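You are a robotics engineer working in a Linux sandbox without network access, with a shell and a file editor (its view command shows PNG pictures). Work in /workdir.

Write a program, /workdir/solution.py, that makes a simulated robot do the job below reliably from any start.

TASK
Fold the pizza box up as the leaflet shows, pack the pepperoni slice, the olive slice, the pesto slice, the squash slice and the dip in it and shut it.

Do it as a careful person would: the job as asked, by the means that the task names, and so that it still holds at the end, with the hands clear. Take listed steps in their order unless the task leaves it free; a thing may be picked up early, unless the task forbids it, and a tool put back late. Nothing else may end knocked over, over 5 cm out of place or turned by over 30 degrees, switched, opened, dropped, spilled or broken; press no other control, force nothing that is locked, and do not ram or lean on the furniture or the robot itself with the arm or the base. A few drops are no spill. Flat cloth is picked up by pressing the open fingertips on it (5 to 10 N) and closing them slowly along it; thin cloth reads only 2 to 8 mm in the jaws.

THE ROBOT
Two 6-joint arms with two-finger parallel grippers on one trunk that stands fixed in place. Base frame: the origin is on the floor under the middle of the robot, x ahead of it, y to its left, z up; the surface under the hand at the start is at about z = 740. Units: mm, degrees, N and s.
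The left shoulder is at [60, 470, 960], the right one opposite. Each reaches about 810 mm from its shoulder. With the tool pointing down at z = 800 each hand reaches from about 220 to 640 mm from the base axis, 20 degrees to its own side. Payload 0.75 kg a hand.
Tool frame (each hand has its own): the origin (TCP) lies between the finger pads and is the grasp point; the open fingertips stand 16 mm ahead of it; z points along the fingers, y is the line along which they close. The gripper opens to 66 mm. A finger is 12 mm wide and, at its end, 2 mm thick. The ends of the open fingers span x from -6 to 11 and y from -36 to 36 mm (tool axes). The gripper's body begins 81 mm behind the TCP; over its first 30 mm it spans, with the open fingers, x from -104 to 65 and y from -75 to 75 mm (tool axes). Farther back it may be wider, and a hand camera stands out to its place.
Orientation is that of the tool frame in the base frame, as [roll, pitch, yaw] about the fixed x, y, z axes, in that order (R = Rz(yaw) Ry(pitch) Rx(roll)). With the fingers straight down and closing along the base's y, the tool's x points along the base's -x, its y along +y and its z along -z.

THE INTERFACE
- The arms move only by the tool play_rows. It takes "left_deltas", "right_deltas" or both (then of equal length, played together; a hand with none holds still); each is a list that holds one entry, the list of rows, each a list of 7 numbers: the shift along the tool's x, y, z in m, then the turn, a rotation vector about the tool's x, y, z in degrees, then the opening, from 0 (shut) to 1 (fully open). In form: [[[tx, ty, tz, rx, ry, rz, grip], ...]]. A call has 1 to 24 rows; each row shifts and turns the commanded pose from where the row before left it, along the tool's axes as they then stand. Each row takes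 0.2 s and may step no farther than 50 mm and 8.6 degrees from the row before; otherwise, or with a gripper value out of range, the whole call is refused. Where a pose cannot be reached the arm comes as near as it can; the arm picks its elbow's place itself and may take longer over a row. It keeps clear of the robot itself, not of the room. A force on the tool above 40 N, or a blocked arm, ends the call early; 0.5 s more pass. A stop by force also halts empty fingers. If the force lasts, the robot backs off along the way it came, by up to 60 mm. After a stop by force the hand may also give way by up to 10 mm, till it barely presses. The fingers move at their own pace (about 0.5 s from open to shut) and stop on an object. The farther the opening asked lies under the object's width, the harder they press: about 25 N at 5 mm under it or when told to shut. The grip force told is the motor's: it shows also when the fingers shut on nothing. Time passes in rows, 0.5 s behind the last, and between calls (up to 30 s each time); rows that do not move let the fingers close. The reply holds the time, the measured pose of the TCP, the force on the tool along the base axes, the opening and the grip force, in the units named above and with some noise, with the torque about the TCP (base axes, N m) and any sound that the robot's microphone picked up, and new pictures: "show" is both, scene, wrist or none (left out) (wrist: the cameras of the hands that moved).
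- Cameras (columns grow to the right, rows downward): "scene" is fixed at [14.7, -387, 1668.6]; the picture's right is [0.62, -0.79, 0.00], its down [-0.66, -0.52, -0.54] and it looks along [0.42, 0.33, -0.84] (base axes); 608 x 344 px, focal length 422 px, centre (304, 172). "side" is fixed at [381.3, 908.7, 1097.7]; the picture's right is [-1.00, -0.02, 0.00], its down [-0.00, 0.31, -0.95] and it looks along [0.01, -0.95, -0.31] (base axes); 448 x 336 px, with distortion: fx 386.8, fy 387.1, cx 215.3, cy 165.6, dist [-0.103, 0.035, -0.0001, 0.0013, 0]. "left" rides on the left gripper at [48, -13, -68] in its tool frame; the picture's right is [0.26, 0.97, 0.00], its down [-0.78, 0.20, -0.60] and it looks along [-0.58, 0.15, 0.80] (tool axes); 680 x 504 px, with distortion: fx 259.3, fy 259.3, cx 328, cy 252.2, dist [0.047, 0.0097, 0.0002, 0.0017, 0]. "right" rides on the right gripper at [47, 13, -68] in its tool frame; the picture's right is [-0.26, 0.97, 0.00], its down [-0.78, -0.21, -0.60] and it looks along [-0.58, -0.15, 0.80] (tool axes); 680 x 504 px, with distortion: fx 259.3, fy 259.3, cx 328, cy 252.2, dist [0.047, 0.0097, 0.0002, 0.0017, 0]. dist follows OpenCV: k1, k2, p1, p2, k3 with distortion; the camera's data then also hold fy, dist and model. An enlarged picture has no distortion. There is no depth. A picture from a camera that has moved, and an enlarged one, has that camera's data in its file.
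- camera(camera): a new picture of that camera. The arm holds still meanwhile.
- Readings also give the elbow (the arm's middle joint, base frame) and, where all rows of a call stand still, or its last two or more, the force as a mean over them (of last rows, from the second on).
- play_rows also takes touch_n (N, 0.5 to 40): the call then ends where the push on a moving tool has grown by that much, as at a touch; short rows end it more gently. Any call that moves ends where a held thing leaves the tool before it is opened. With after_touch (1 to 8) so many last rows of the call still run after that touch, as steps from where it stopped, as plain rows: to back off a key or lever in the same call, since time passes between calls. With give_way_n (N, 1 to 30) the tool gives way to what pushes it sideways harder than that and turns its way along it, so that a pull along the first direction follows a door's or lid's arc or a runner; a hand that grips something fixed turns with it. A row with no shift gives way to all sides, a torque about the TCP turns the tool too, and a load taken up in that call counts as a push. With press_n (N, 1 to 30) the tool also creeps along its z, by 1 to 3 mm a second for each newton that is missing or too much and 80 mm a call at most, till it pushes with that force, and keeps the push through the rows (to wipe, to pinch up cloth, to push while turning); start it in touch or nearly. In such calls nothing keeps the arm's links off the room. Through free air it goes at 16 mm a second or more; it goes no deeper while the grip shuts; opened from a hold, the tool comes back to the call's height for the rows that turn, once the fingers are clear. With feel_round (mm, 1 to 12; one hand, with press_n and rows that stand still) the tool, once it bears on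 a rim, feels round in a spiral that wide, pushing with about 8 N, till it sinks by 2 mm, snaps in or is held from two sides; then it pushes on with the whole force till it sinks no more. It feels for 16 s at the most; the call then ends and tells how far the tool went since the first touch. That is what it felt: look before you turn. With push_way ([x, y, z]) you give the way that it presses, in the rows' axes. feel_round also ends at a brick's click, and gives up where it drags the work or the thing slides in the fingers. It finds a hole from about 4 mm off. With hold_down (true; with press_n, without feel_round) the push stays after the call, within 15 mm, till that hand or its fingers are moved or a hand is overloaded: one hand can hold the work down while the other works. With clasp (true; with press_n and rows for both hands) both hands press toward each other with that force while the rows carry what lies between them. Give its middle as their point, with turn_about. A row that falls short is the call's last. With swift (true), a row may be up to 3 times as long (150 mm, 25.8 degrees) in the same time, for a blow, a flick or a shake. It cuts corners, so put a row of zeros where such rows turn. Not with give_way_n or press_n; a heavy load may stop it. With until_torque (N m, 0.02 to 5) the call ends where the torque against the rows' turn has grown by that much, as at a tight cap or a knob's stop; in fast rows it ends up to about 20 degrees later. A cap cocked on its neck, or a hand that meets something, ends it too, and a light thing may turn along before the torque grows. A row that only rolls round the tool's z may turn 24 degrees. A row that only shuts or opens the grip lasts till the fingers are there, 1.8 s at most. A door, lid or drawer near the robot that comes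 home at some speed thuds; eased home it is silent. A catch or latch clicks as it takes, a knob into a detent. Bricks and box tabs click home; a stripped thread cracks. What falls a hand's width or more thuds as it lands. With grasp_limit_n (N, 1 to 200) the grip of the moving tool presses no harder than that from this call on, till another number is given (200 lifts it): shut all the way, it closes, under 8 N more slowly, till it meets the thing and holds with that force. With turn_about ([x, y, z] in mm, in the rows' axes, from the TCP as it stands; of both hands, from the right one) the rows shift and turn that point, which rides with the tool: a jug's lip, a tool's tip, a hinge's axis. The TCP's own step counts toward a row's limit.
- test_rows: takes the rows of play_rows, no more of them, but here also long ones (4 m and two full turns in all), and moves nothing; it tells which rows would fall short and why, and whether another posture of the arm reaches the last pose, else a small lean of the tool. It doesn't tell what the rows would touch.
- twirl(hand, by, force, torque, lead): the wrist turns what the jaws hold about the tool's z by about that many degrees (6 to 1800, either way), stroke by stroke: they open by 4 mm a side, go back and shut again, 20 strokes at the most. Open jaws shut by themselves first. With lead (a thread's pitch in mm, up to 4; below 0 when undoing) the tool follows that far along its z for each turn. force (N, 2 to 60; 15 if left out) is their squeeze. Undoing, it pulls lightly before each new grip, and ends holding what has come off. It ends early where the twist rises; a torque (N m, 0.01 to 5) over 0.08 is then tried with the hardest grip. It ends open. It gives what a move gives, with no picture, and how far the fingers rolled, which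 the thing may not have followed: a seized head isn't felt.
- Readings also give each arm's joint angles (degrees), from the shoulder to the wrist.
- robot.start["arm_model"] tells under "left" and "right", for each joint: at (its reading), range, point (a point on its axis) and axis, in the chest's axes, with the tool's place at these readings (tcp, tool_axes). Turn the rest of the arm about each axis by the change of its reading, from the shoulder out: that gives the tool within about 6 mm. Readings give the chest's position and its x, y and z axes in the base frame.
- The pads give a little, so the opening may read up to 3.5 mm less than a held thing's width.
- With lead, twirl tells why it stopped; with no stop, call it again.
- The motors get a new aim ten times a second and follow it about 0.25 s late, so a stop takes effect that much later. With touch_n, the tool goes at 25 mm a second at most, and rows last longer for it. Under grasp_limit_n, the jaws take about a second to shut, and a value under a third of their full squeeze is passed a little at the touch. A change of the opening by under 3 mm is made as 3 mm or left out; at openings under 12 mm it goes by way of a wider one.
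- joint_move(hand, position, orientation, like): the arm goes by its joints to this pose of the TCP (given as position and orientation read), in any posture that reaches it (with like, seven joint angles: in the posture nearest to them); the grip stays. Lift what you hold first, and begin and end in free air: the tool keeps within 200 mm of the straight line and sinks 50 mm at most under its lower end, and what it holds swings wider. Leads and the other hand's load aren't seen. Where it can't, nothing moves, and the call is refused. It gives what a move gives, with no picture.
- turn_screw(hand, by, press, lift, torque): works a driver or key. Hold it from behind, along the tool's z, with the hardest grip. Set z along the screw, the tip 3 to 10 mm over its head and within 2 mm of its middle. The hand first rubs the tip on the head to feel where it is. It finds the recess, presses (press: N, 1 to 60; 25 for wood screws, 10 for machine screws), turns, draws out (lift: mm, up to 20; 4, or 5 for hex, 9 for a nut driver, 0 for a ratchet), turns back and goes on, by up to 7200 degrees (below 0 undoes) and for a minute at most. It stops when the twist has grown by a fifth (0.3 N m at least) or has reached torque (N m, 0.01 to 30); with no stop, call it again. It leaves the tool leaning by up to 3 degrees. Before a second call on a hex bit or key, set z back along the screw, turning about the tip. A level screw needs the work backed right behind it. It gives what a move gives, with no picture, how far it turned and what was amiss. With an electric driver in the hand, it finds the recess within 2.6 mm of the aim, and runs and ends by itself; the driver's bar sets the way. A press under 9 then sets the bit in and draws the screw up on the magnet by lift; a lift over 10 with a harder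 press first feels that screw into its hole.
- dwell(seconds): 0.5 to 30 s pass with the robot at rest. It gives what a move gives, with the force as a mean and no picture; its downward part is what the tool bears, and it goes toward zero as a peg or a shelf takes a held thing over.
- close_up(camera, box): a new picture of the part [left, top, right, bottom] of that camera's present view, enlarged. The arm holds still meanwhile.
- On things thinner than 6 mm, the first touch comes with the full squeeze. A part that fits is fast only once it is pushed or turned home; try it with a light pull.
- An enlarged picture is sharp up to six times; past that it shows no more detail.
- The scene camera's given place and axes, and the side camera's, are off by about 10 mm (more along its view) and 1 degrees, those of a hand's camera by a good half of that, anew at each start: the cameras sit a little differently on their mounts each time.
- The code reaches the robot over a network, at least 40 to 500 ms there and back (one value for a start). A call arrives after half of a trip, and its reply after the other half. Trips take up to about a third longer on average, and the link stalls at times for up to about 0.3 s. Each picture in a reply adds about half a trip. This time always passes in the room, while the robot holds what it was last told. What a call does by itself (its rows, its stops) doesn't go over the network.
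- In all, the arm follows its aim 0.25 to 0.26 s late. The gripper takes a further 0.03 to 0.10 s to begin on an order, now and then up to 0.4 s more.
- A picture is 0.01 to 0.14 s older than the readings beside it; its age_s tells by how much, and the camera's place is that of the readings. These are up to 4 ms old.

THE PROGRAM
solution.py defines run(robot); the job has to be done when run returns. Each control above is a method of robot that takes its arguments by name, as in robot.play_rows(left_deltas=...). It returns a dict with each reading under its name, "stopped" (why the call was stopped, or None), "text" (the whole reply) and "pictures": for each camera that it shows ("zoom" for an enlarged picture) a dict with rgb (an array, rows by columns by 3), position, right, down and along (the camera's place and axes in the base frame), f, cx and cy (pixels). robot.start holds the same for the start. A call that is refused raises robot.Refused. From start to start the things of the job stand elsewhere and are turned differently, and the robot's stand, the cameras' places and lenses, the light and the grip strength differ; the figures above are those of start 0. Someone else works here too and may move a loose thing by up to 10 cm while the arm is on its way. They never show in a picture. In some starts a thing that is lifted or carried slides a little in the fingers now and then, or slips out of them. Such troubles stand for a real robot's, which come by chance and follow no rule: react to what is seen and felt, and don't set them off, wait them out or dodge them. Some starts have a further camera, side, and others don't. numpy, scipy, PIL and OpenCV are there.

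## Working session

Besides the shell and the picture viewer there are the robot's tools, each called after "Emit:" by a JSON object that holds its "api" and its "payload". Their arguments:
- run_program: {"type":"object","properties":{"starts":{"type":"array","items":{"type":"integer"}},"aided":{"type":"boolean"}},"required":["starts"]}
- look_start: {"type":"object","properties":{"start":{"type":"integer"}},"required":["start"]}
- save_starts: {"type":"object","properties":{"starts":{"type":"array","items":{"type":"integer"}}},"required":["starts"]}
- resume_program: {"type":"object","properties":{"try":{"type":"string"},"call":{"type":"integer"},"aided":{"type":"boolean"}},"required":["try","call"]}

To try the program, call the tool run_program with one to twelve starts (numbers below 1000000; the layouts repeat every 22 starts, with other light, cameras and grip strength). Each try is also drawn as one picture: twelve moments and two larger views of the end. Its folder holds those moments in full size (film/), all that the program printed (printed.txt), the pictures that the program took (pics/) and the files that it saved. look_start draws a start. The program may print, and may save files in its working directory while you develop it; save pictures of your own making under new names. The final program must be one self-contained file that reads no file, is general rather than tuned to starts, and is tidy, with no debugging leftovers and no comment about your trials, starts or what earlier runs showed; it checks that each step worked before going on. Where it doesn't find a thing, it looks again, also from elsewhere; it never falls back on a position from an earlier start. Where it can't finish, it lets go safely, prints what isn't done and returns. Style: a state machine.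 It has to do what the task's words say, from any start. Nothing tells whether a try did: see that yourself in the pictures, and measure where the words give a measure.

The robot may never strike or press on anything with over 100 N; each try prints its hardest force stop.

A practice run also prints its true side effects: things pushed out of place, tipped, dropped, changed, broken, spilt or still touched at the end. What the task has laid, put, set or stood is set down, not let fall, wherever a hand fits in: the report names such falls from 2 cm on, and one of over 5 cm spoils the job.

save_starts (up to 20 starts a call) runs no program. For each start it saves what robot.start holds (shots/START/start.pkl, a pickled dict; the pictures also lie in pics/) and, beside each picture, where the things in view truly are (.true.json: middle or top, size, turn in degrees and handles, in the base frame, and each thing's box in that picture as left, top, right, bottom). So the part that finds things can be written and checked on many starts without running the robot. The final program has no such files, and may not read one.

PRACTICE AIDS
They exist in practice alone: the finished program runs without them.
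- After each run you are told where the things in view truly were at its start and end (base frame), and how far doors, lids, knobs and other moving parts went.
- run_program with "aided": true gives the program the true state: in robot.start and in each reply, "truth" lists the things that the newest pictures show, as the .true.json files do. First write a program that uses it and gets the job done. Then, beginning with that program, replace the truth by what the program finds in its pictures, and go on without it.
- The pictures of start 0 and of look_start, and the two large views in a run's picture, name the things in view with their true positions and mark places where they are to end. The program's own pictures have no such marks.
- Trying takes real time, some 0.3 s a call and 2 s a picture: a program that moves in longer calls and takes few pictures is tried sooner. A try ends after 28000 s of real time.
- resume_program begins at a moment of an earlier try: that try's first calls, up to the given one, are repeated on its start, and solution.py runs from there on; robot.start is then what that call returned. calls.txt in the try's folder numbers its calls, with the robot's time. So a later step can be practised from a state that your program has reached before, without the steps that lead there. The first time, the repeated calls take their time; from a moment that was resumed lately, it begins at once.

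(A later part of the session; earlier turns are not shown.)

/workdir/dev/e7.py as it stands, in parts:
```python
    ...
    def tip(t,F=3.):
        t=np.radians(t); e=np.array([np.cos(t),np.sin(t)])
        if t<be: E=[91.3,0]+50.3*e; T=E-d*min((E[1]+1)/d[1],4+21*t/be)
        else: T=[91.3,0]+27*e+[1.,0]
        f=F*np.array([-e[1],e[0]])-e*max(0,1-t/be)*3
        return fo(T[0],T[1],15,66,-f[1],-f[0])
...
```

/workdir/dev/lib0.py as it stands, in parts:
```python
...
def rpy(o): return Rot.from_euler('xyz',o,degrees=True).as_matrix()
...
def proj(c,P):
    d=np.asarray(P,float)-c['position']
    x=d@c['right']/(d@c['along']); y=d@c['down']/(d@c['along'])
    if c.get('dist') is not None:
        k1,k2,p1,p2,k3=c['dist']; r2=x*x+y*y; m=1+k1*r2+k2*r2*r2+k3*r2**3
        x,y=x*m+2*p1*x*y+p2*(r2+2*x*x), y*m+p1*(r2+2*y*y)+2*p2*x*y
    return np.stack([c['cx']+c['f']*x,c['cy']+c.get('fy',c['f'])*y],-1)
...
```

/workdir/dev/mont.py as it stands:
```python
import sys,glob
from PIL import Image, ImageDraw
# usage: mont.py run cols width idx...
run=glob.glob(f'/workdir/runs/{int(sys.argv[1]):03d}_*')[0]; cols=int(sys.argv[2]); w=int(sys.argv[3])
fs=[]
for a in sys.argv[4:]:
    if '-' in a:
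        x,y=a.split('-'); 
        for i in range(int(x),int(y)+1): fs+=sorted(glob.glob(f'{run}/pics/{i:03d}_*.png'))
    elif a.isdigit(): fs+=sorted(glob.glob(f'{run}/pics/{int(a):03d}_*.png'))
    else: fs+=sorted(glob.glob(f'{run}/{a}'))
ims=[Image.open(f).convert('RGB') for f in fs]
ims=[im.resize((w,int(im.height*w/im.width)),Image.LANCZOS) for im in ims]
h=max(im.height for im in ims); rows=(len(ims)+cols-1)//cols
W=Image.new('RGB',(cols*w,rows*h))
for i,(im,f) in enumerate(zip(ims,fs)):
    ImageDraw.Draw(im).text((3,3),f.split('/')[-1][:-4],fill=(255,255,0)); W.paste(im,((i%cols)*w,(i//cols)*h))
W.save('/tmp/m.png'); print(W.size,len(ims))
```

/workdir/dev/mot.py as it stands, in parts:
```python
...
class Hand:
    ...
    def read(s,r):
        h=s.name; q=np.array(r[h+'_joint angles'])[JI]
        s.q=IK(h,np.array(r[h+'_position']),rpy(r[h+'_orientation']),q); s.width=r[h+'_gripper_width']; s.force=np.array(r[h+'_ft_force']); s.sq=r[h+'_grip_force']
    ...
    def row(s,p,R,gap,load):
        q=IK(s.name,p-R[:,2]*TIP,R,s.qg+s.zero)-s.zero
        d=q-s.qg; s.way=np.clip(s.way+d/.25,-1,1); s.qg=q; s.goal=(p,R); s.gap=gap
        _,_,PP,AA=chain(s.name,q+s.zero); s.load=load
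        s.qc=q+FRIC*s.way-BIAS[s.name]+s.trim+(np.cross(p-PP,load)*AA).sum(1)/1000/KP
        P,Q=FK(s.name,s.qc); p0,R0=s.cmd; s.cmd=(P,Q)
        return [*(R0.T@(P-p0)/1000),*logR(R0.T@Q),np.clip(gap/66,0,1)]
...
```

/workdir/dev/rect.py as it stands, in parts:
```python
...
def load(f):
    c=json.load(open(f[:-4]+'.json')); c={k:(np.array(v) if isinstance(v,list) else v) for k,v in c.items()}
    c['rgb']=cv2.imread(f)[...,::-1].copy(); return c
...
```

```bash
cd /workdir
python3 - <<'EOF'
import pickle,numpy as np
s=pickle.load(open('shots/8/start.pkl','rb'))
for h in('left','right'): print([(j['range']) for j in s['arm_model'][h]['joints']] if 'joints' in s['arm_model'][h] else s['arm_model'][h])
print(s.keys())
EOF
cat dev/an3.py | head -60; cat summ.py | head -30; ls pics | head; ls runs/004_start0/pics runs/003_start0/pics | head -60
```

```text
{'at': [66.15, 47.05, 0.0, 38.86, 0.03, 95.15, 65.74], 'range': [[-175.0, 175.0], [-104.0, 70.0], [0.0, 0.0], [2.0, 178.0], [-175.0, 175.0], [-105.0, 126.0], [-175.0, 175.0]], 'point': [[60.0, 470.0, -48.0], [60.0, 470.0, 0.0], [60.0, 470.0, 0.0], [165.2, 232.1, 160.8], [245.8, 49.6, 175.1], [286.1, -41.6, 182.3], [285.3, -39.9, 77.5]], 'axis': [[0.0, 0.0, -1.0], [0.9146, 0.4043, 0.0], [0.0, 0.0, 0.0], [0.9146, 0.4043, 0.0], [-0.4032, 0.9123, -0.0714], [0.9147, 0.4042, -0.0005], [0.0079, -0.0167, 0.9998]], 'slides': [False, False, False, False, False, False, False], 'tcp': [284.6, -38.3, -17.5], 'tool_axes': [[-1.0, 0.0064, 0.0072], [0.0066, 0.9998, 0.0167], [-0.0071, 0.0167, -0.9998]]}
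{'at': [12.39, -12.83, 0.0, 107.55, -0.07, 86.06, 12.33], 'range': [[-175.0, 175.0], [-104.0, 70.0], [0.0, 0.0], [2.0, 178.0], [-175.0, 175.0], [-105.0, 126.0], [-175.0, 175.0]], 'point': [[60.0, -470.0, -48.1], [60.0, -470.0, 0.0], [60.0, -470.0, 0.0], [51.6, -471.8, 305.7], [246.3, -429.1, 289.3], [343.7, -407.7, 281.1], [342.3, -408.1, 176.3]], 'axis': [[0.0, 0.0, 1.0], [-0.2146, 0.9767, 0.0], [0.0, 0.0, 0.0], [-0.2146, 0.9767, 0.0], [0.9734, 0.2139, -0.0822], [-0.2147, 0.9767, -0.0011], [-0.0131, -0.004, -0.9999]], 'slides': [False, False, False, False, False, False, False], 'tcp': [341.1, -408.5, 81.3], 'tool_axes': [[-0.9999, -0.0004, 0.0123], [-0.0004, 1.0, -0.004], [-0.0123, -0.004, -0.9999]]}
dict_keys(['stopped', 'text', 'time_s', 'left_position', 'left_orientation', 'left_ft_force', 'left_ft_torque', 'left_gripper_width', 'left_grip_force', 'left_joint angles', 'left_elbow', 'right_position', 'right_orientation', 'right_ft_force', 'right_ft_torque', 'right_gripper_width', 'right_grip_force', 'right_joint angles', 'right_elbow', 'chest position', 'chest axes', 'pictures', 'arm_model'])
import sys
exec(open('an2.py').read().split("if __name__")[0])
from scipy.optimize import least_squares
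J=[0,1,3,4,5,6]
def mk(am):
    return np.array(am['at'])[J],np.array(am['point'])[J]+[0,0,960],np.array(am['axis'])[J],np.array(am['tcp'])+[0,0,960],np.array(am['tool_axes']).T
def fk(m,q,all=False):
    at,pt,ax,tcp,Rt=m; R=np.eye(3); t=np.zeros(3); L=[]
    for i in range(6):
        L.append((R@pt[i]+t,R@ax[i]))
        Q=rv(ax[i]/np.linalg.norm(ax[i])*(q[i]-at[i])); t=R@(pt[i]-Q@pt[i])+t; R=R@Q
    return (R@tcp+t,R@Rt,L) if all else (R@tcp+t,R@Rt)
for run in sys.argv[1:]:
    s=pickle.load(open(f'../shots/{run.split("start")[1]}/start.pkl','rb'))
    D=pickle.load(open(f'../runs/{run}/D.pkl','rb'))
    o,th=boxpose(sum([d['truth'] for h,d in D],[])); B=Rz(th)
    for H in('left','right'):
        m=mk(s['arm_model'][H]); obs=[]
        for h,d in D:
            if h!=H: continue
            c=d['pictures'][h]; Rc=camR(c); F=fit_flat(c,B.T@Rc,B.T@(c['position']-o))
            p=np.array(d[h+'_position']); R=rpy(d[h+'_orientation']); q=np.array(d[h+'_joint angles'])[J]
            pf,Rf=fk(m,q)
            if len(obs)<3: print('  fk-read',pf-p,logR(Rf@R.T),'cam',R.T@(c['position']-p))
            if F['rms']>.25 or F['n']<45: continue
            obs.append((q,F,R.T@(c['position']-p),R.T@Rc,np.linalg.cholesky(np.linalg.inv(F['cov']+np.diag([.05**2]*3+[.3**2]*3))).T))
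        for mode in(0,1):
            def res(x,raw=False):
                out=[]
                for q,F,cp,cR,Wt in obs:
                    p,R,L=fk(m,q,True)
                    g=lambda i,P:np.cross(P-L[i][0],[0,0,-1])@L[i][1]/500
                    com=p-R[:,2]*110
                    dq=x[:6]+mode*np.array([0,x[12]*(g(1,com)+g(1,L[4][0]))/2,x[13]*(g(2,com)+g(2,L[4][0]))/2,x[14]*g(3,com)*5,x[15]*g(4,com)*5,0])
                    p,R=fk(m,q+dq)
                    Rc=B.T@R@rv(x[6:9])@cR; t=B.T@(p+R@(cp+x[9:12])-o)
                    e=np.concatenate([logR(Rc@F['R'].T),t-F['t']])
                    out.append(e if raw else Wt@e)
                return np.array(out) if raw else np.concatenate(out+[x/np.array([3]*6+[.6]*3+[3]*3+[1]*4)])
            r=least_squares(res,np.zeros(16),loss='soft_l1'); x=r.x
            print(H,'mode',mode,'cost %.1f'%r.cost,'dq',x[:6],'mount',x[6:9],x[9:12],'sag',x[12:].round(2)); e=res(x,True); print('   rms',np.sqrt((e**2).mean(0)))
import json,pickle,glob,numpy as np
from PIL import Image
ims=[]
for i in range(22):
    s=pickle.load(open(f'shots/{i}/start.pkl','rb'))
    T={}
    for f in glob.glob(f'shots/{i}/pics/*.true.json'):
        for t in json.load(open(f))['things']: T[t['name']]=t
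    print(i,list(s['pictures']),'L',s['left_position'],'R',s['right_position'], s['chest position'])
    for n in ['pizza box','serving board','dip','pepperoni slice','olive slice','pesto slice','squash slice']:
        t=T.get(n)
        if t: print('    ',n,t['centre'],t['size'],t['yaw'])
    print('    other',[n for n in T if n not in ['pizza box','serving board','dip','pepperoni slice','olive slice','pesto slice','squash slice']])
    ims.append(s['pictures']['scene']['rgb'])
for k in range(0,22,6):
    g=ims[k:k+6]
    while len(g)<6: g.append(g[0]*0)
    Image.fromarray(np.vstack([np.hstack(g[j:j+2]) for j in (0,2,4)])).save(f'/tmp/sc{k}.png')
runs/003_start0/pics:
000_left.json
000_left.png
000_right.json
000_right.png
000_scene.json
000_scene.png
000_side.json
000_side.png
001_zoom.json
001_zoom.png
002_zoom.json
002_zoom.png
003_zoom.json
003_zoom.png
004_zoom.json
004_zoom.png
005_zoom.json
005_zoom.png
006_zoom.json
006_zoom.png
007_zoom.json
007_zoom.png
008_zoom.json
008_zoom.png
009_zoom.json
009_zoom.png

runs/004_start0/pics:
000_left.json
000_left.png
000_right.json
000_right.png
000_scene.json
000_scene.png
000_side.json
000_side.png
006_zoom.json
006_zoom.png
007_zoom.json
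007_zoom.png
009_zoom.json
009_zoom.png
012_zoom.json
012_zoom.png
013_zoom.json
013_zoom.png
014_zoom.json
014_zoom.png
015_left.json
015_left.png
017_zoom.json
017_zoom.png
018_zoom.json
018_zoom.png
019_left.json
019_left.png
020_left.json
020_left.png
022_left.json
```

```bash
cd /workdir; python3 dev/mont.py 3 3 560 1-9
```

```text
(1680, 1251) 9
```

View /tmp/m.png

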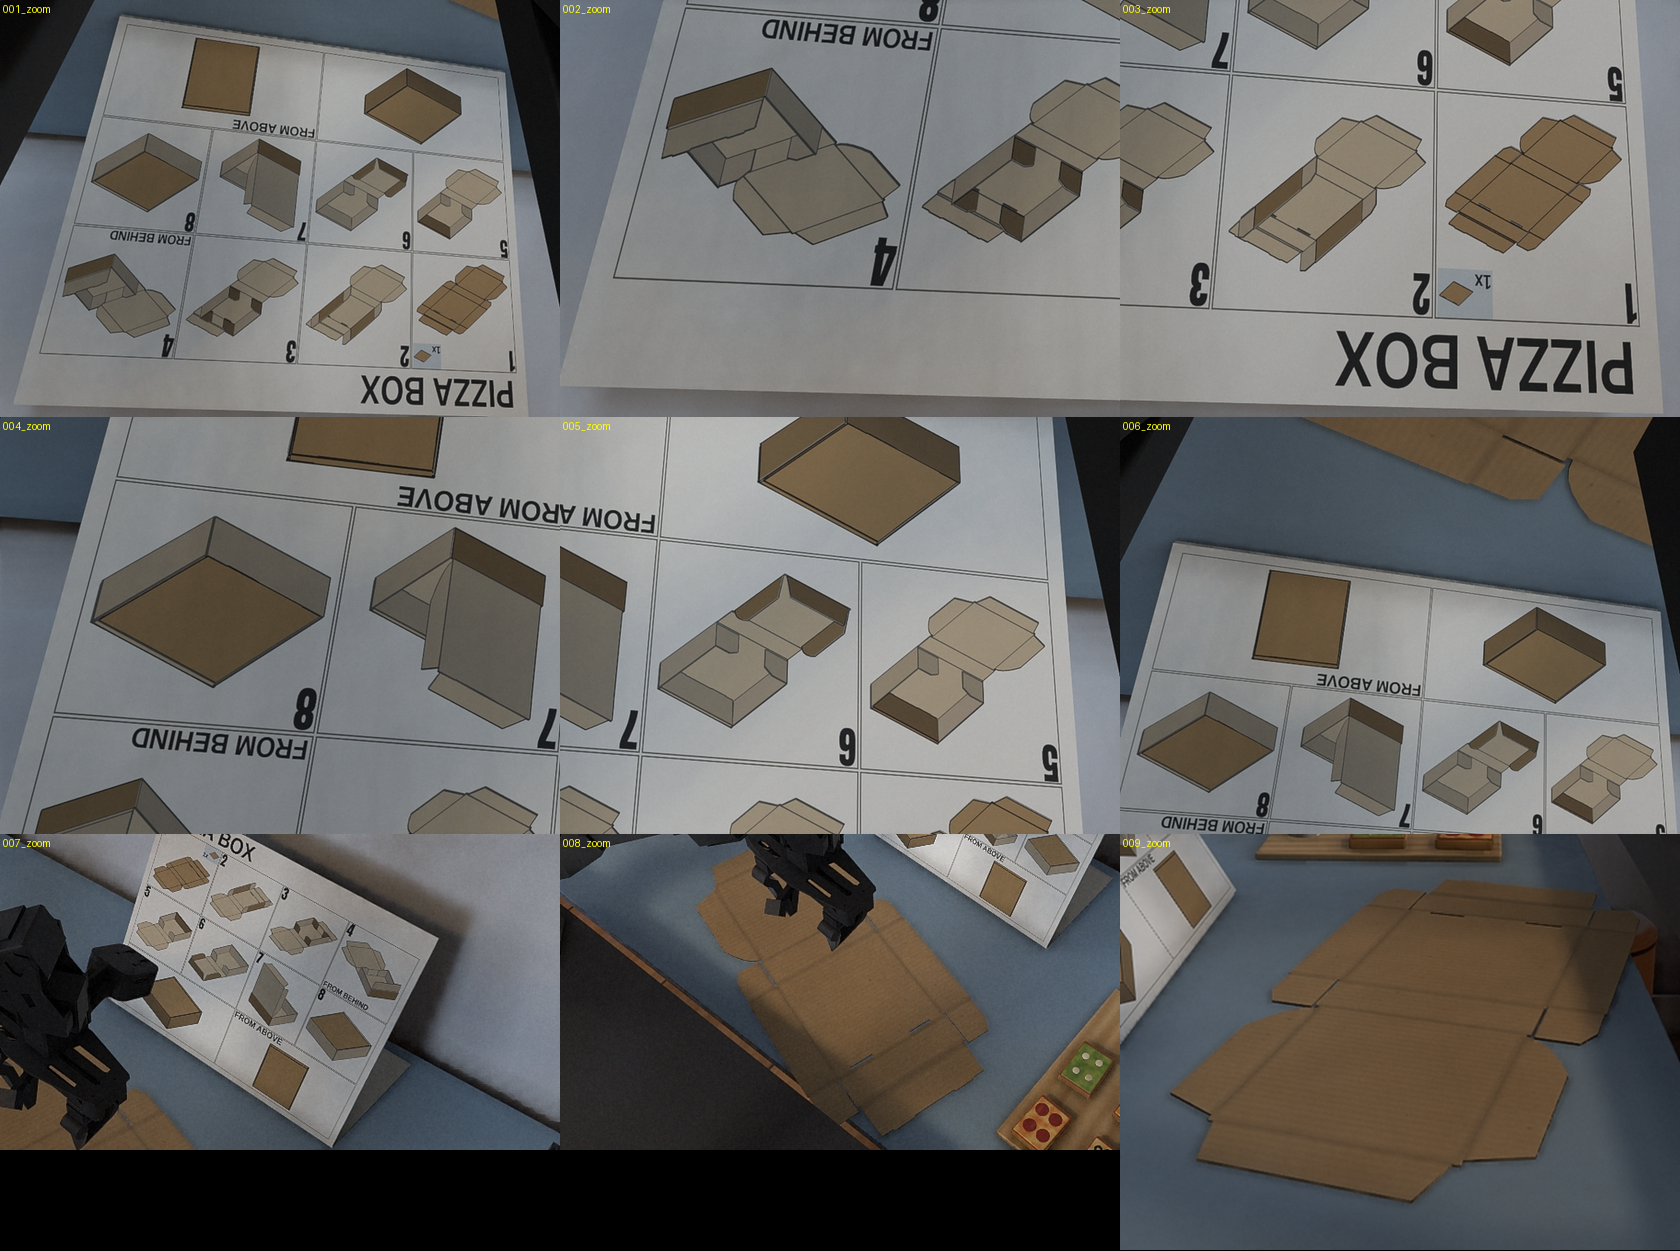

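```bash
cd /workdir
python3 - <<'EOF'
import pickle,numpy as np,cv2
exec(open('dev/lib0.py').read())
T=[]
for i in (0,3,6,8,11,15):
    s=pickle.load(open(f'shots/{i}/start.pkl','rb')); row=[]
    for h in('left','right'):
        c=s['pictures'][h]; p=np.array(s[h+'_position']); R=rpy(s[h+'_orientation'])
        if i in(0,3): print(R.T@(c['position']-p),(R.T@np.array([c['right'],c['down'],c['along']]).T).round(3).T.tolist(),c['f'],c['cx'],c['cy'],c['dist'],list(c))
        for sg in(-1,1):
            u=proj(c,np.array([p+R@[x,sg*y,16] for x,y in((-6,33),(6,33),(6,35),(-6,35))])); m=u.mean(0).astype(int)
            im=cv2.resize(c['rgb'][m[1]-40:m[1]+40,m[0]-40:m[0]+40],None,fx=3,fy=3,interpolation=cv2.INTER_CUBIC)
            im=(255*(im/255.)**.6).astype(np.uint8)
            cv2.polylines(im,[((u-m+40)*3).astype(np.int32)],True,(255,0,0),1); row.append(im)
    T.append(np.hstack(row))
cv2.imwrite('/tmp/m.png',np.hstack([np.vstack(T[:3]),np.vstack(T[3:])])[...,::-1])
EOF
```

```text
[ 46.3 -12.5 -68. ] [[0.255, 0.967, 0.0], [-0.776, 0.205, -0.596], [-0.577, 0.152, 0.803]] 259.3 328.0 252.2 [0. 0. 0. 0. 0.] ['position', 'right', 'down', 'along', 'f', 'cx', 'cy', 'fy', 'dist', 'model', 'age_s', 'rgb']
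[ 46.9  12.5 -67.9] [[-0.257, 0.966, 0.0], [-0.776, -0.206, -0.596], [-0.576, -0.153, 0.803]] 259.3 328.0 252.2 [0. 0. 0. 0. 0.] ['position', 'right', 'down', 'along', 'f', 'cx', 'cy', 'fy', 'dist', 'model', 'age_s', 'rgb']
[ 48.2 -13.  -67.8] [[0.255, 0.967, -0.003], [-0.777, 0.203, -0.596], [-0.576, 0.154, 0.803]] 259.3 328.0 252.2 [0. 0. 0. 0. 0.] ['position', 'right', 'down', 'along', 'f', 'cx', 'cy', 'fy', 'dist', 'model', 'age_s', 'rgb']
[ 48.1  12.3 -67.6] [[-0.258, 0.966, -0.001], [-0.776, -0.208, -0.596], [-0.576, -0.153, 0.803]] 259.3 328.0 252.2 [0. 0. 0. 0. 0.] ['position', 'right', 'down', 'along', 'f', 'cx', 'cy', 'fy', 'dist', 'model', 'age_s', 'rgb']
```

View /tmp/m.png

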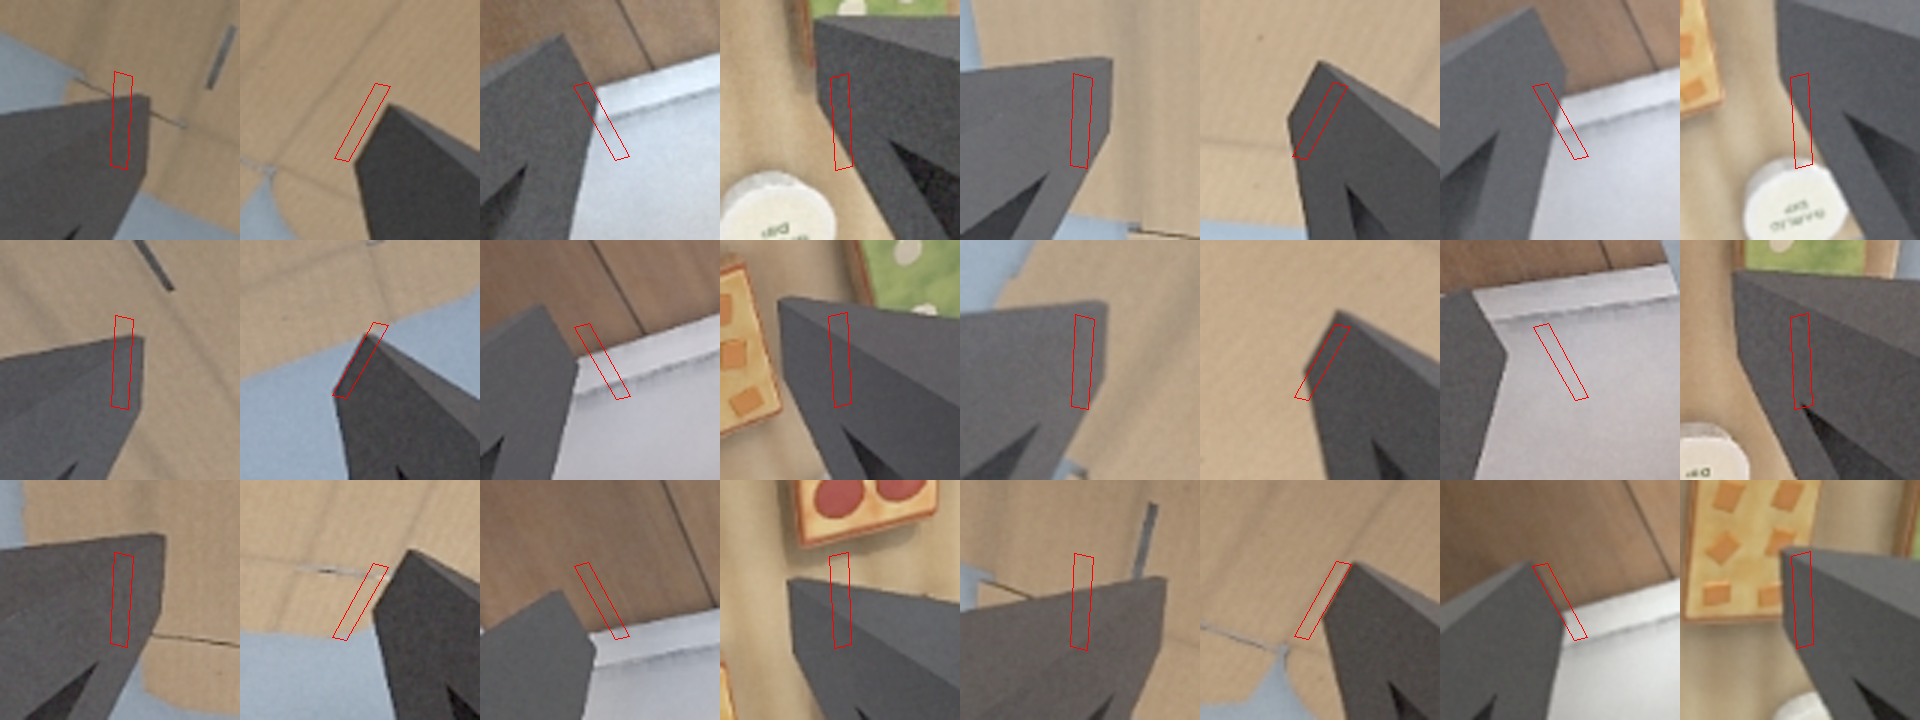

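```bash
cd /workdir; python3 - <<'EOF'
import pickle,numpy as np,json,glob
for i in range(22):
    s=pickle.load(open(f'shots/{i}/start.pkl','rb')); T={}
    for f in glob.glob(f'shots/{i}/pics/*.true.json'):
        for t in json.load(open(f))['things']: T[t['name']]=t
    f=lambda v:' '.join('%.0f'%x for x in v)
    bd=T.get('serving board')
    print(i,'L',f(s['left_position']),'R',f(s['right_position']),f(s['right_orientation']),'ch',f(s['chest position']),'box',f(T['pizza box']['centre']),T['pizza box']['yaw'],T['pizza box']['size'][:2],'bd',bd and (f(bd['centre']),bd['yaw']),'f',s['pictures']['left']['f'],s['pictures']['left']['rgb'].shape[:2],s['left_gripper_width'])
EOF
```

```text
0 L 288 1 1061 R 411 -396 986 -180 -1 -180 ch 0 -0 960 box 361 43 741 -17.0 [182.0, 191.0] bd ('463 -336 745', -93.0) f 259.3 (504, 680) 65.9
1 L 282 -54 942 R 324 -412 1025 -180 -1 180 ch 0 0 960 box 390 -12 741 -21.0 [182.0, 191.0] bd None f 259.3 (504, 680) 66.0
2 L 352 15 1028 R 348 -446 1068 -180 -1 180 ch 0 0 960 box 412 39 741 -30.0 [182.0, 191.0] bd None f 259.3 (504, 680) 66.1
3 L 352 21 998 R 350 -421 970 -180 -1 -180 ch 0 0 960 box 412 37 741 38.0 [182.0, 191.0] bd ('446 -324 745', -84.0) f 259.3 (504, 680) 66.0
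4 L 288 7 1041 R 372 -437 1031 -180 -1 180 ch -0 0 960 box 380 55 741 21.0 [182.0, 191.0] bd ('470 -330 745', -97.0) f 259.3 (504, 680) 66.1
5 L 352 -2 996 R 306 -321 998 -180 -1 -180 ch -0 -0 960 box 408 18 741 -8.0 [182.0, 191.0] bd ('451 -312 745', -98.0) f 259.3 (504, 680) 66.0
6 L 288 -14 1038 R 264 -405 1005 -180 -1 -180 ch -0 0 960 box 366 38 741 2.0 [182.0, 191.0] bd ('419 -351 745', -87.0) f 259.3 (504, 680) 66.0
7 L 285 -36 943 R 344 -344 998 -180 -1 -180 ch -0 0 960 box 400 -3 741 33.0 [182.0, 191.0] bd ('405 -321 745', -94.0) f 259.3 (504, 680) 66.1
8 L 285 -38 942 R 341 -409 1041 -180 -1 -180 ch -0 0 960 box 355 49 741 3.0 [182.0, 191.0] bd None f 259.3 (504, 680) 66.0
9 L 352 -8 977 R 325 -395 994 -180 -1 -180 ch -0 0 960 box 372 -7 741 20.0 [182.0, 191.0] bd ('385 -319 745', -85.0) f 259.3 (504, 680) 66.0
10 L 287 -17 943 R 382 -385 1052 -180 -1 -180 ch -0 0 960 box 381 26 741 26.0 [182.0, 191.0] bd None f 259.3 (504, 680) 66.0
11 L 285 -31 943 R 305 -360 1030 -180 -1 -180 ch 0 -0 960 box 389 58 741 -22.0 [182.0, 191.0] bd ('403 -306 745', -91.0) f 259.3 (504, 680) 66.0
12 L 287 -24 988 R 356 -409 1035 -180 -1 -180 ch 0 -0 960 box 348 50 741 12.0 [182.0, 191.0] bd ('391 -354 745', -95.0) f 259.3 (504, 680) 66.0
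13 L 288 6 1070 R 308 -329 1035 -180 -1 -180 ch -0 0 960 box 410 12 741 11.0 [182.0, 191.0] bd ('429 -324 745', -100.0) f 259.3 (504, 680) 66.0
14 L 287 -15 1034 R 310 -359 976 -180 -1 -180 ch -0 -0 960 box 472 38 741 8.0 [182.0, 191.0] bd ('442 -312 745', -98.0) f 259.3 (504, 680) 66.0
15 L 351 31 989 R 382 -441 1016 -180 -1 -180 ch -0 -0 960 box 402 45 741 -10.0 [182.0, 191.0] bd ('484 -323 745', -104.0) f 259.3 (504, 680) 66.0
16 L 351 11 967 R 303 -357 1048 -180 -1 180 ch 0 0 960 box 438 30 741 -8.0 [182.0, 191.0] bd None f 259.3 (504, 680) 66.0
17 L 288 3 1035 R 345 -428 1019 -180 -1 180 ch 0 -0 960 box 467 40 741 5.0 [182.0, 191.0] bd ('428 -310 745', -99.0) f 259.3 (504, 680) 65.9
18 L 283 -50 943 R 285 -418 1072 -180 -1 -180 ch 0 0 960 box 392 27 741 15.0 [182.0, 191.0] bd None f 259.3 (504, 680) 65.9
19 L 288 -5 1054 R 365 -389 985 -180 -1 -180 ch -0 0 960 box 358 -4 741 -23.0 [182.0, 191.0] bd ('388 -308 745', -85.0) f 259.3 (504, 680) 65.9
20 L 284 -42 943 R 348 -337 1067 -180 -1 -180 ch -0 0 960 box 430 21 741 14.0 [182.0, 191.0] bd ('397 -330 745', -93.0) f 259.3 (504, 680) 65.9
21 L 352 2 979 R 368 -444 1027 -180 -1 -180 ch 0 0 960 box 456 9 741 5.0 [182.0, 191.0] bd ('388 -303 745', -89.0) f 259.3 (504, 680) 66.0
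```

```bash
mkdir -p /workdir/src; cd /workdir/src; cat > a_geom.py <<'EOF'
"""Fold a pizza box from its flat blank, pack four slices and a dip, and shut it.

Lengths are in mm, angles in degrees, forces in N.  The box frame has its origin
in the middle of the box's floor, u across the box, v toward the lid and z up.
"""
from collections import namedtuple

import cv2
import numpy as np
from scipy.optimize import least_squares
from scipy.spatial.transform import Rotation

TABLE_Z = 740.0
UP = np.array([0.0, 0.0, 1.0])


class Trouble(Exception):
    """A step cannot be completed."""


# ---------------------------------------------------------------- geometry

def sin(a):
    return np.sin(np.radians(a))


def cos(a):
    return np.cos(np.radians(a))


def norm(v):
    return float(np.linalg.norm(v))


def wrap(a, period=360.0):
    return (a + period / 2) % period - period / 2


def turn(vector):
    return cv2.Rodrigues(np.radians(np.asarray(vector, float)))[0]


def turn_of(matrix):
    return Rotation.from_matrix(matrix).as_rotvec(degrees=True)


def rot_x(a):
    return turn([a, 0, 0])


def rot_y(a):
    return turn([0, a, 0])


def rot_z(a):
    return turn([0, 0, a])


class Frame:
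    """A rigid placement; calling it maps points from it to its parent."""

    def __init__(self, axes=np.eye(3), origin=(0, 0, 0)):
        self.axes, self.origin = np.array(axes, float), np.array(origin, float)

    @classmethod
    def nudge(cls, x):
        return cls(turn(x[:3]), x[3:6])

    def __call__(self, points):
        return np.asarray(points, float) @ self.axes.T + self.origin

    def __matmul__(self, other):
        return Frame(self.axes @ other.axes, self(other.origin))

    @property
    def inverse(self):
        return Frame(self.axes.T, -self.axes.T @ self.origin)

    @property
    def yaw(self):
        return np.degrees(np.arctan2(self.axes[1, 0], self.axes[0, 0]))

    @property
    def vector(self):
        return np.concatenate([turn_of(self.axes), self.origin])


# -------------------------------------------------------------- kinematics

UPPER_ARM = np.array([60.0, 0.0, 300.0])
FOREARM = 300.0
WRIST_TO_TCP = 199.7
TCP_TO_TIP = 16.0
OPEN = 66.0
FLANGE_TO_TOOL = rot_y(90)


def chain(shoulder, side, q):
    """The TCP frame, and a point and the direction of each joint's axis."""
    waist = rot_z(side * q[0])
    elbow = shoulder + waist @ rot_y(q[1]) @ UPPER_ARM
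    forearm = waist @ rot_y(q[1] + q[2] - 90)
    wrist = elbow + forearm[:, 0] * FOREARM
    rolled = forearm @ rot_x(side * q[3])
    axes = rolled @ rot_y(q[4]) @ rot_x(side * q[5]) @ FLANGE_TO_TOOL
    points = np.array([shoulder, shoulder, elbow, wrist, wrist, wrist])
    ways = np.array([side * UP, waist[:, 1], waist[:, 1], side * forearm[:, 0], rolled[:, 1], side * axes[:, 2]])
    return Frame(axes, wrist + axes[:, 2] * WRIST_TO_TCP), points, ways


def joints_for(shoulder, side, tcp, like):
    """The joint angles nearest to `like` that give this TCP frame."""
    wrist = tcp([0, 0, -WRIST_TO_TCP]) - shoulder
    upper, kink = norm(UPPER_ARM), np.degrees(np.arctan2(UPPER_ARM[0], UPPER_ARM[2]))
    waist = np.degrees(np.arctan2(wrist[1], wrist[0]))
    bend = np.degrees(np.arccos(np.clip((wrist @ wrist - upper**2 - FOREARM**2) / (2 * upper * FOREARM), -1, 1)))
    lean = np.degrees(np.arctan2(norm(wrist[:2]), wrist[2])
                      - np.arctan2(FOREARM * sin(bend), upper + FOREARM * cos(bend)))
    m = (rot_z(waist) @ rot_y(lean + bend - 90)).T @ tcp.axes @ FLANGE_TO_TOOL.T
    roll, pitch, spin = np.degrees([np.arctan2(m[1, 0], -m[2, 0]), np.arccos(np.clip(m[0, 0], -1, 1)),
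                                    np.arctan2(m[0, 1], m[0, 2])])
    arm = [side * waist, lean - kink, bend + kink]
    options = (np.array(arm + [side * roll, pitch, side * spin]),
               np.array(arm + [wrap(side * roll + 180), -pitch, wrap(side * spin + 180)]))
    return min(options, key=lambda q: np.abs(q - like)[3:5].sum())


def hand_axes(facing, toward=0.0, tilt=0.0):
    """Fingers down and the camera looking to azimuth `facing`, then tilted to point to azimuth `toward`."""
    return turn(np.array([sin(toward), -cos(toward), 0]) * tilt) @ rot_z(facing) @ np.diag([-1.0, 1.0, -1.0])


EOF
cat > b_pic.py <<'EOF'
# ---------------------------------------------------------------- pictures

class Picture:
    """A camera's picture; `frame` places the camera (x right, y down, z ahead)."""

    def __init__(self, data, frame=None):
        self.rgb = cv2.GaussianBlur(np.asarray(data["rgb"], np.float32), (0, 0), 0.7)
        self.size = np.array(self.rgb.shape[1::-1])
        self.focal = np.array([data["f"], data.get("fy") or data["f"]])
        self.centre = np.array([data["cx"], data["cy"]]) - 0.5
        self.dist = np.zeros(5) if data.get("dist") is None else np.array(data["dist"], float)
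        u, _, v = np.linalg.svd(np.array([data["right"], data["down"], data["along"]], float).T)
        self.frame = frame or Frame(u @ v, data["position"])

    def project(self, points):
        """Pixels of points given in the camera's frame."""
        k1, k2, p1, p2, k3 = self.dist
        depth = np.maximum(points[..., 2], 1.0)
        x, y = np.clip(points[..., 0] / depth, -9, 9), np.clip(points[..., 1] / depth, -9, 9)
        r2 = np.minimum(x * x + y * y, 4.0)
        gain = 1 + r2 * (k1 + r2 * (k2 + r2 * k3))
        bent = [x * gain + 2 * p1 * x * y + p2 * (r2 + 2 * x * x), y * gain + p1 * (r2 + 2 * y * y) + 2 * p2 * x * y]
        return np.stack(bent, -1) * self.focal + self.centre

    def pixels(self, points):
        return self.project(self.frame.inverse(points))

    def shows(self, pixels, margin=4):
        return np.all((pixels > margin) & (pixels < self.size - 1 - margin), -1)

    def colours(self, pixels):
        return sample(self.rgb, pixels)


def sample(image, pixels):
    pixels = pixels.astype(np.float32)
    return cv2.remap(image, pixels[..., 0], pixels[..., 1], cv2.INTER_LINEAR, borderMode=cv2.BORDER_CONSTANT)


def strongest(score, offsets, spread):
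    """Per row: the sub-pixel offset of the best score, favouring small offsets, and that score."""
    k = np.clip(np.argmax(score * np.exp(-0.5 * (offsets / spread)**2), 1), 1, len(offsets) - 2)
    a, b, c = (score[np.arange(len(k)), k + i] for i in (-1, 0, 1))
    return offsets[k] + (offsets[1] - offsets[0]) * np.clip(0.5 * (a - c) / (a - 2 * b + c - 1e-6), -1, 1), b


def robust_step(residual, x, spread, noise):
    """One Gauss-Newton step with a zero-mean prior; returns the new x and its information matrix."""
    r = residual(x)
    jacobian = np.stack([(residual(x + 0.01 * e) - r) / 0.01 for e in np.eye(len(x))], 1)
    weight = 1 / (1 + (r / (2 * noise))**2) / (3 * noise**2)
    prior = np.diag(1 / np.asarray(spread, float)**2)
    information = jacobian.T @ (jacobian * weight[:, None]) + prior
    return x - np.linalg.solve(information, jacobian.T @ (weight * r) + prior @ x), information


EOF
cd /workdir/dev; cat > fing.py <<'EOF'
import pickle
exec(open('../src/a_geom.py').read()+open('../src/b_pic.py').read())
np.set_printoptions(precision=2,suppress=True,linewidth=200)
def lines(g):
    a,ya,p1,q1,b,p3,q3=g
    P=[];T=[]
    for sg in(-1,1):
        M=np.array([1,sg,1.])
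        for s in np.arange(2,27,2.): P.append(M*[a+p1*s,ya+q1*s,16-s]); T.append(M*[p1,q1,-1]*sg)
        for x in np.linspace(-b+1,a-1,8): P.append(M*[x,33,16]); T.append(M*[1,0,0]*sg)
        for s in np.arange(2,27,2.): P.append(M*[-b-p3*s,33+q3*s,16-s]); T.append(-M*[-p3,q3,-1]*sg)
    return np.array(P),np.array(T)
g=np.array([4.5,35,.2,.5,4.5,.2,.14])
D=[]
for i in range(22):
    s=pickle.load(open(f'../shots/{i}/start.pkl','rb'))
    for h in('left','right'):
        pic=Picture(s['pictures'][h]); tool=Frame(Rotation.from_euler('xyz',s[h+'_orientation'],degrees=True).as_matrix(),s[h+'_position'])
        D.append(dict(pic=pic,M=tool.inverse@pic.frame,x=np.zeros(6),h=h,i=i))
def geo(d,x,g):
    P,T=lines(g); C=(Frame(turn(x[:3])@d['M'].axes,d['M'].origin+x[3:])).inverse
    uv=d['pic'].project(C(P)); t=d['pic'].project(C(P+T*.1))-uv; t/=np.linalg.norm(t,axis=1)[:,None]
    return uv,np.stack([t[:,1],-t[:,0]],1)
def find(d,reach):
    uv,n=geo(d,d['x'],g); off=np.arange(-reach-2,reach+2.01,.5)
    c=d['pic'].colours(uv[:,None]+off[None,:,None]*n[:,None]); f=np.abs(c[...,0]-c[...,2])+c.mean(-1)*.5
    o,sc=strongest(f[:,4:]-f[:,:-4],off[2:-2],reach); d['t']=uv+o[:,None]*n; d['n']=n; d['ok']=sc>8
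for it in range(4):
    for d in D:
        for reach in ((24,16,10,6,3) if it<2 else (4,2)):
            find(d,reach)
            f=lambda x:((geo(d,x,g)[0]-d['t'])*d['n']).sum(1)[d['ok']]
            for k in range(3): d['x'],A=robust_step(f,d['x'],[.6]*3+[4]*3,max(.4,reach/6))
        d['r']=np.median(abs(f(d['x']))); d['A']=A
    G=[d for d in D if d['r']<np.median([e['r'] for e in D])*1.6 and d['ok'].sum()>45]
    def res(z):
        return np.concatenate([np.concatenate([((geo(d,z[7+6*k:13+6*k],z[:7])[0]-d['t'])*d['n']).sum(1)[d['ok']]/.4,z[7+6*k:13+6*k]/np.array([.6]*3+[4]*3)]) for k,d in enumerate(G)])
    from scipy.sparse import lil_matrix
    rows=[d['ok'].sum()+6 for d in G]; S=lil_matrix((sum(rows),7+6*len(G)),dtype=int); o=0
    for k,n in enumerate(rows): S[o:o+n,:7]=1; S[o:o+n,7+6*k:13+6*k]=1; o+=n
    z=least_squares(res,np.concatenate([g]+[d['x'] for d in G]),loss='soft_l1',jac_sparsity=S,max_nfev=40,x_scale='jac').x
    g=z[:7]; X=z[7:].reshape(-1,6)
    for d,x in zip(G,X): d['x']=x
    print(len(G),g,np.median([d['r'] for d in G]),X.mean(0),X.std(0))
for d in D:
    if d['i'] in(6,8): print(d['i'],d['h'],d['x'],d['r'],np.sqrt(np.diag(np.linalg.inv(d['A']))))
T=[]
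for d in D[:16]:
    im=d['pic'].rgb.astype(np.uint8).copy(); im=cv2.resize(im,None,fx=2,fy=2)
    for u in geo(d,d['x'],g)[0]: cv2.circle(im,tuple(int(a) for a in u*2+.5),1,(255,0,0),-1)
    T.append(cv2.resize(im[300:640,330:1010],None,fx=.7,fy=.7))
cv2.imwrite('/tmp/m.png',np.vstack([np.hstack(T[k:k+4]) for k in range(0,16,4)])[...,::-1])
EOF
time python3 fing.py
```

```text
37 [ 6.25 35.58  0.21  0.42  3.65  0.27  0.1 ] 0.36321863393487674 [-0.09 -0.03 -0.08 -0.32 -0.61 -0.78] [0.53 0.38 0.41 4.13 4.   4.57]
43 [ 7.35 34.94  0.21  0.41  2.56  0.33  0.09] 0.3172687361486507 [-0.03 -0.03 -0.07 -0.3  -0.36 -0.73] [0.45 0.34 0.33 4.46 3.77 4.7 ]
41 [ 7.35 35.07  0.21  0.41  2.5   0.34  0.09] 0.087256859904001 [-0.01 -0.04 -0.09 -0.03 -0.21 -1.08] [0.46 0.36 0.34 4.23 3.72 4.44]
41 [ 7.37 34.96  0.21  0.41  2.52  0.34  0.09] 0.0741224936930224 [-0.01 -0.03 -0.07 -0.01 -0.22 -0.95] [0.49 0.36 0.35 4.23 3.77 4.47]
6 left [ 0.39 -0.32 -0.11 -1.01 -2.86 -0.68] 0.06351282296749472 [0.28 0.26 0.18 0.32 0.58 0.28]
6 right [-0.85  0.46  0.54  2.85  4.03 -0.53] 0.07639081164227006 [0.29 0.27 0.22 0.34 0.64 0.31]
8 left [ 0.72 -0.57  0.02  3.35  0.7  -7.51] 0.08183673389331175 [0.3  0.28 0.2  0.38 0.69 0.3 ]
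8 right [ 0.39 -0.59 -0.25 -5.31  0.35 -5.61] 0.07627230523403708 [0.28 0.25 0.15 0.33 0.56 0.26]/workdir/dev/fing.py:22: RuntimeWarning: invalid value encountered in divide
  uv=d['pic'].project(C(P)); t=d['pic'].project(C(P+T*.1))-uv; t/=np.linalg.norm(t,axis=1)[:,None]

real	0m32.708s
user	0m32.319s
sys	0m0.380s
```

View /tmp/m.png

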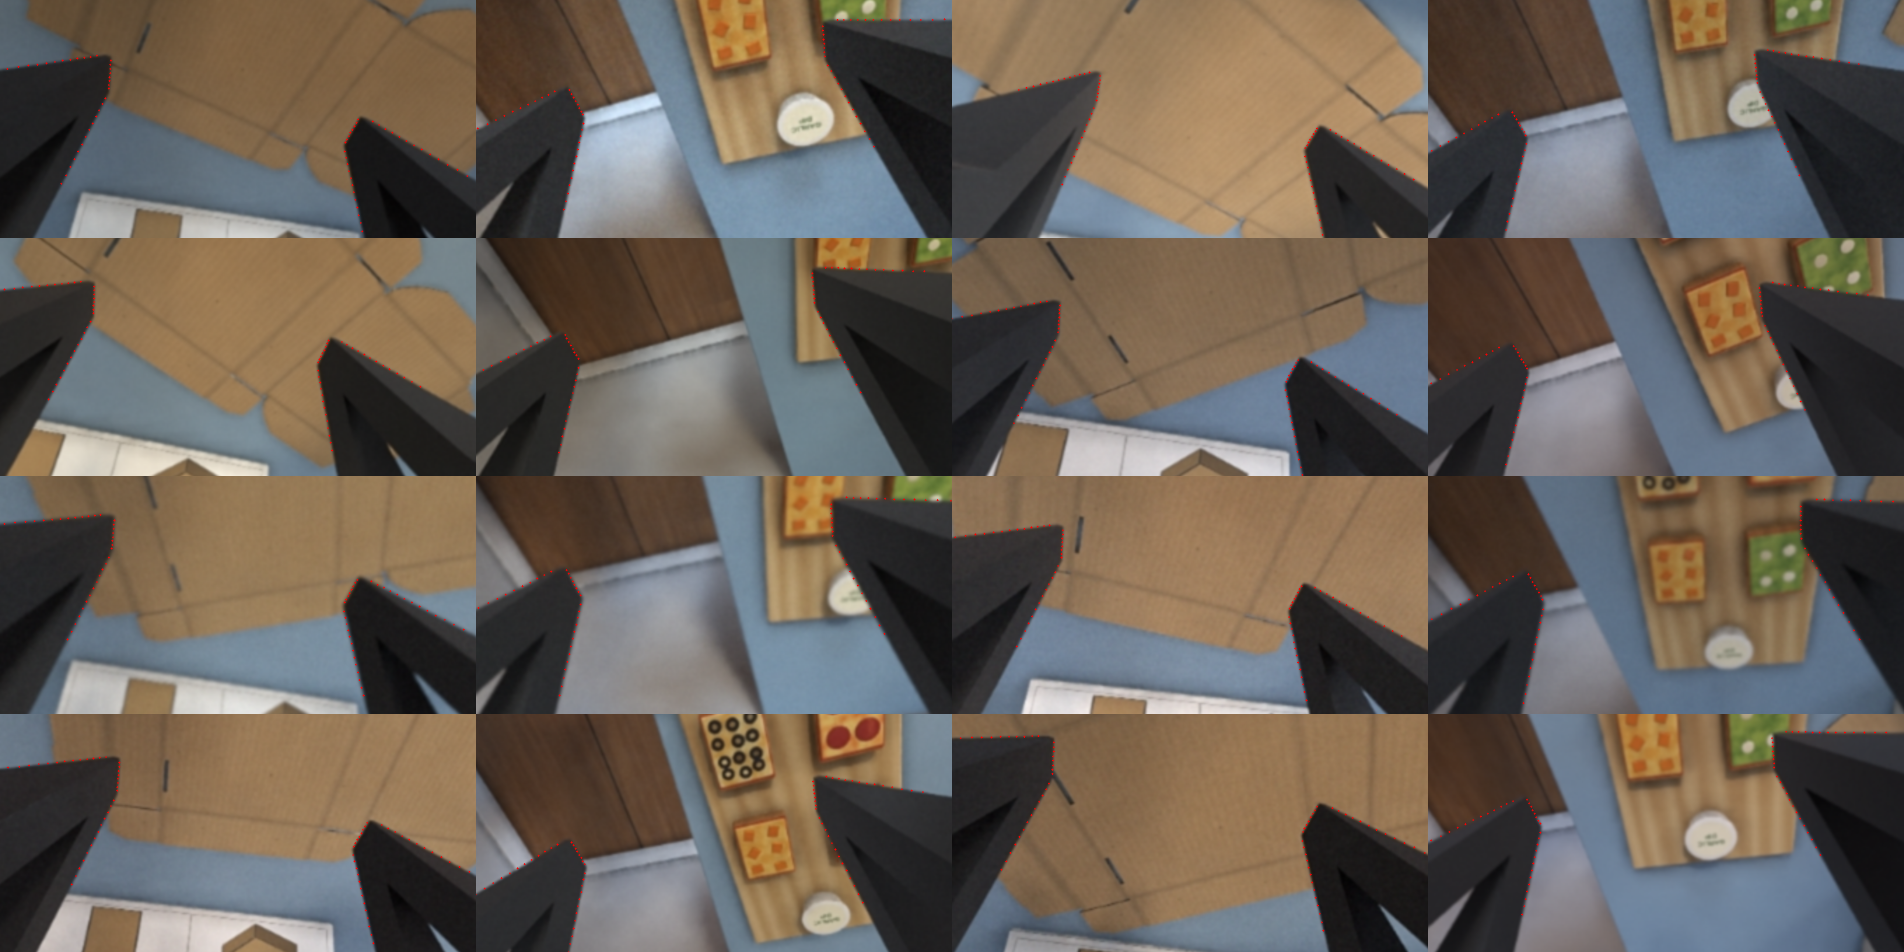

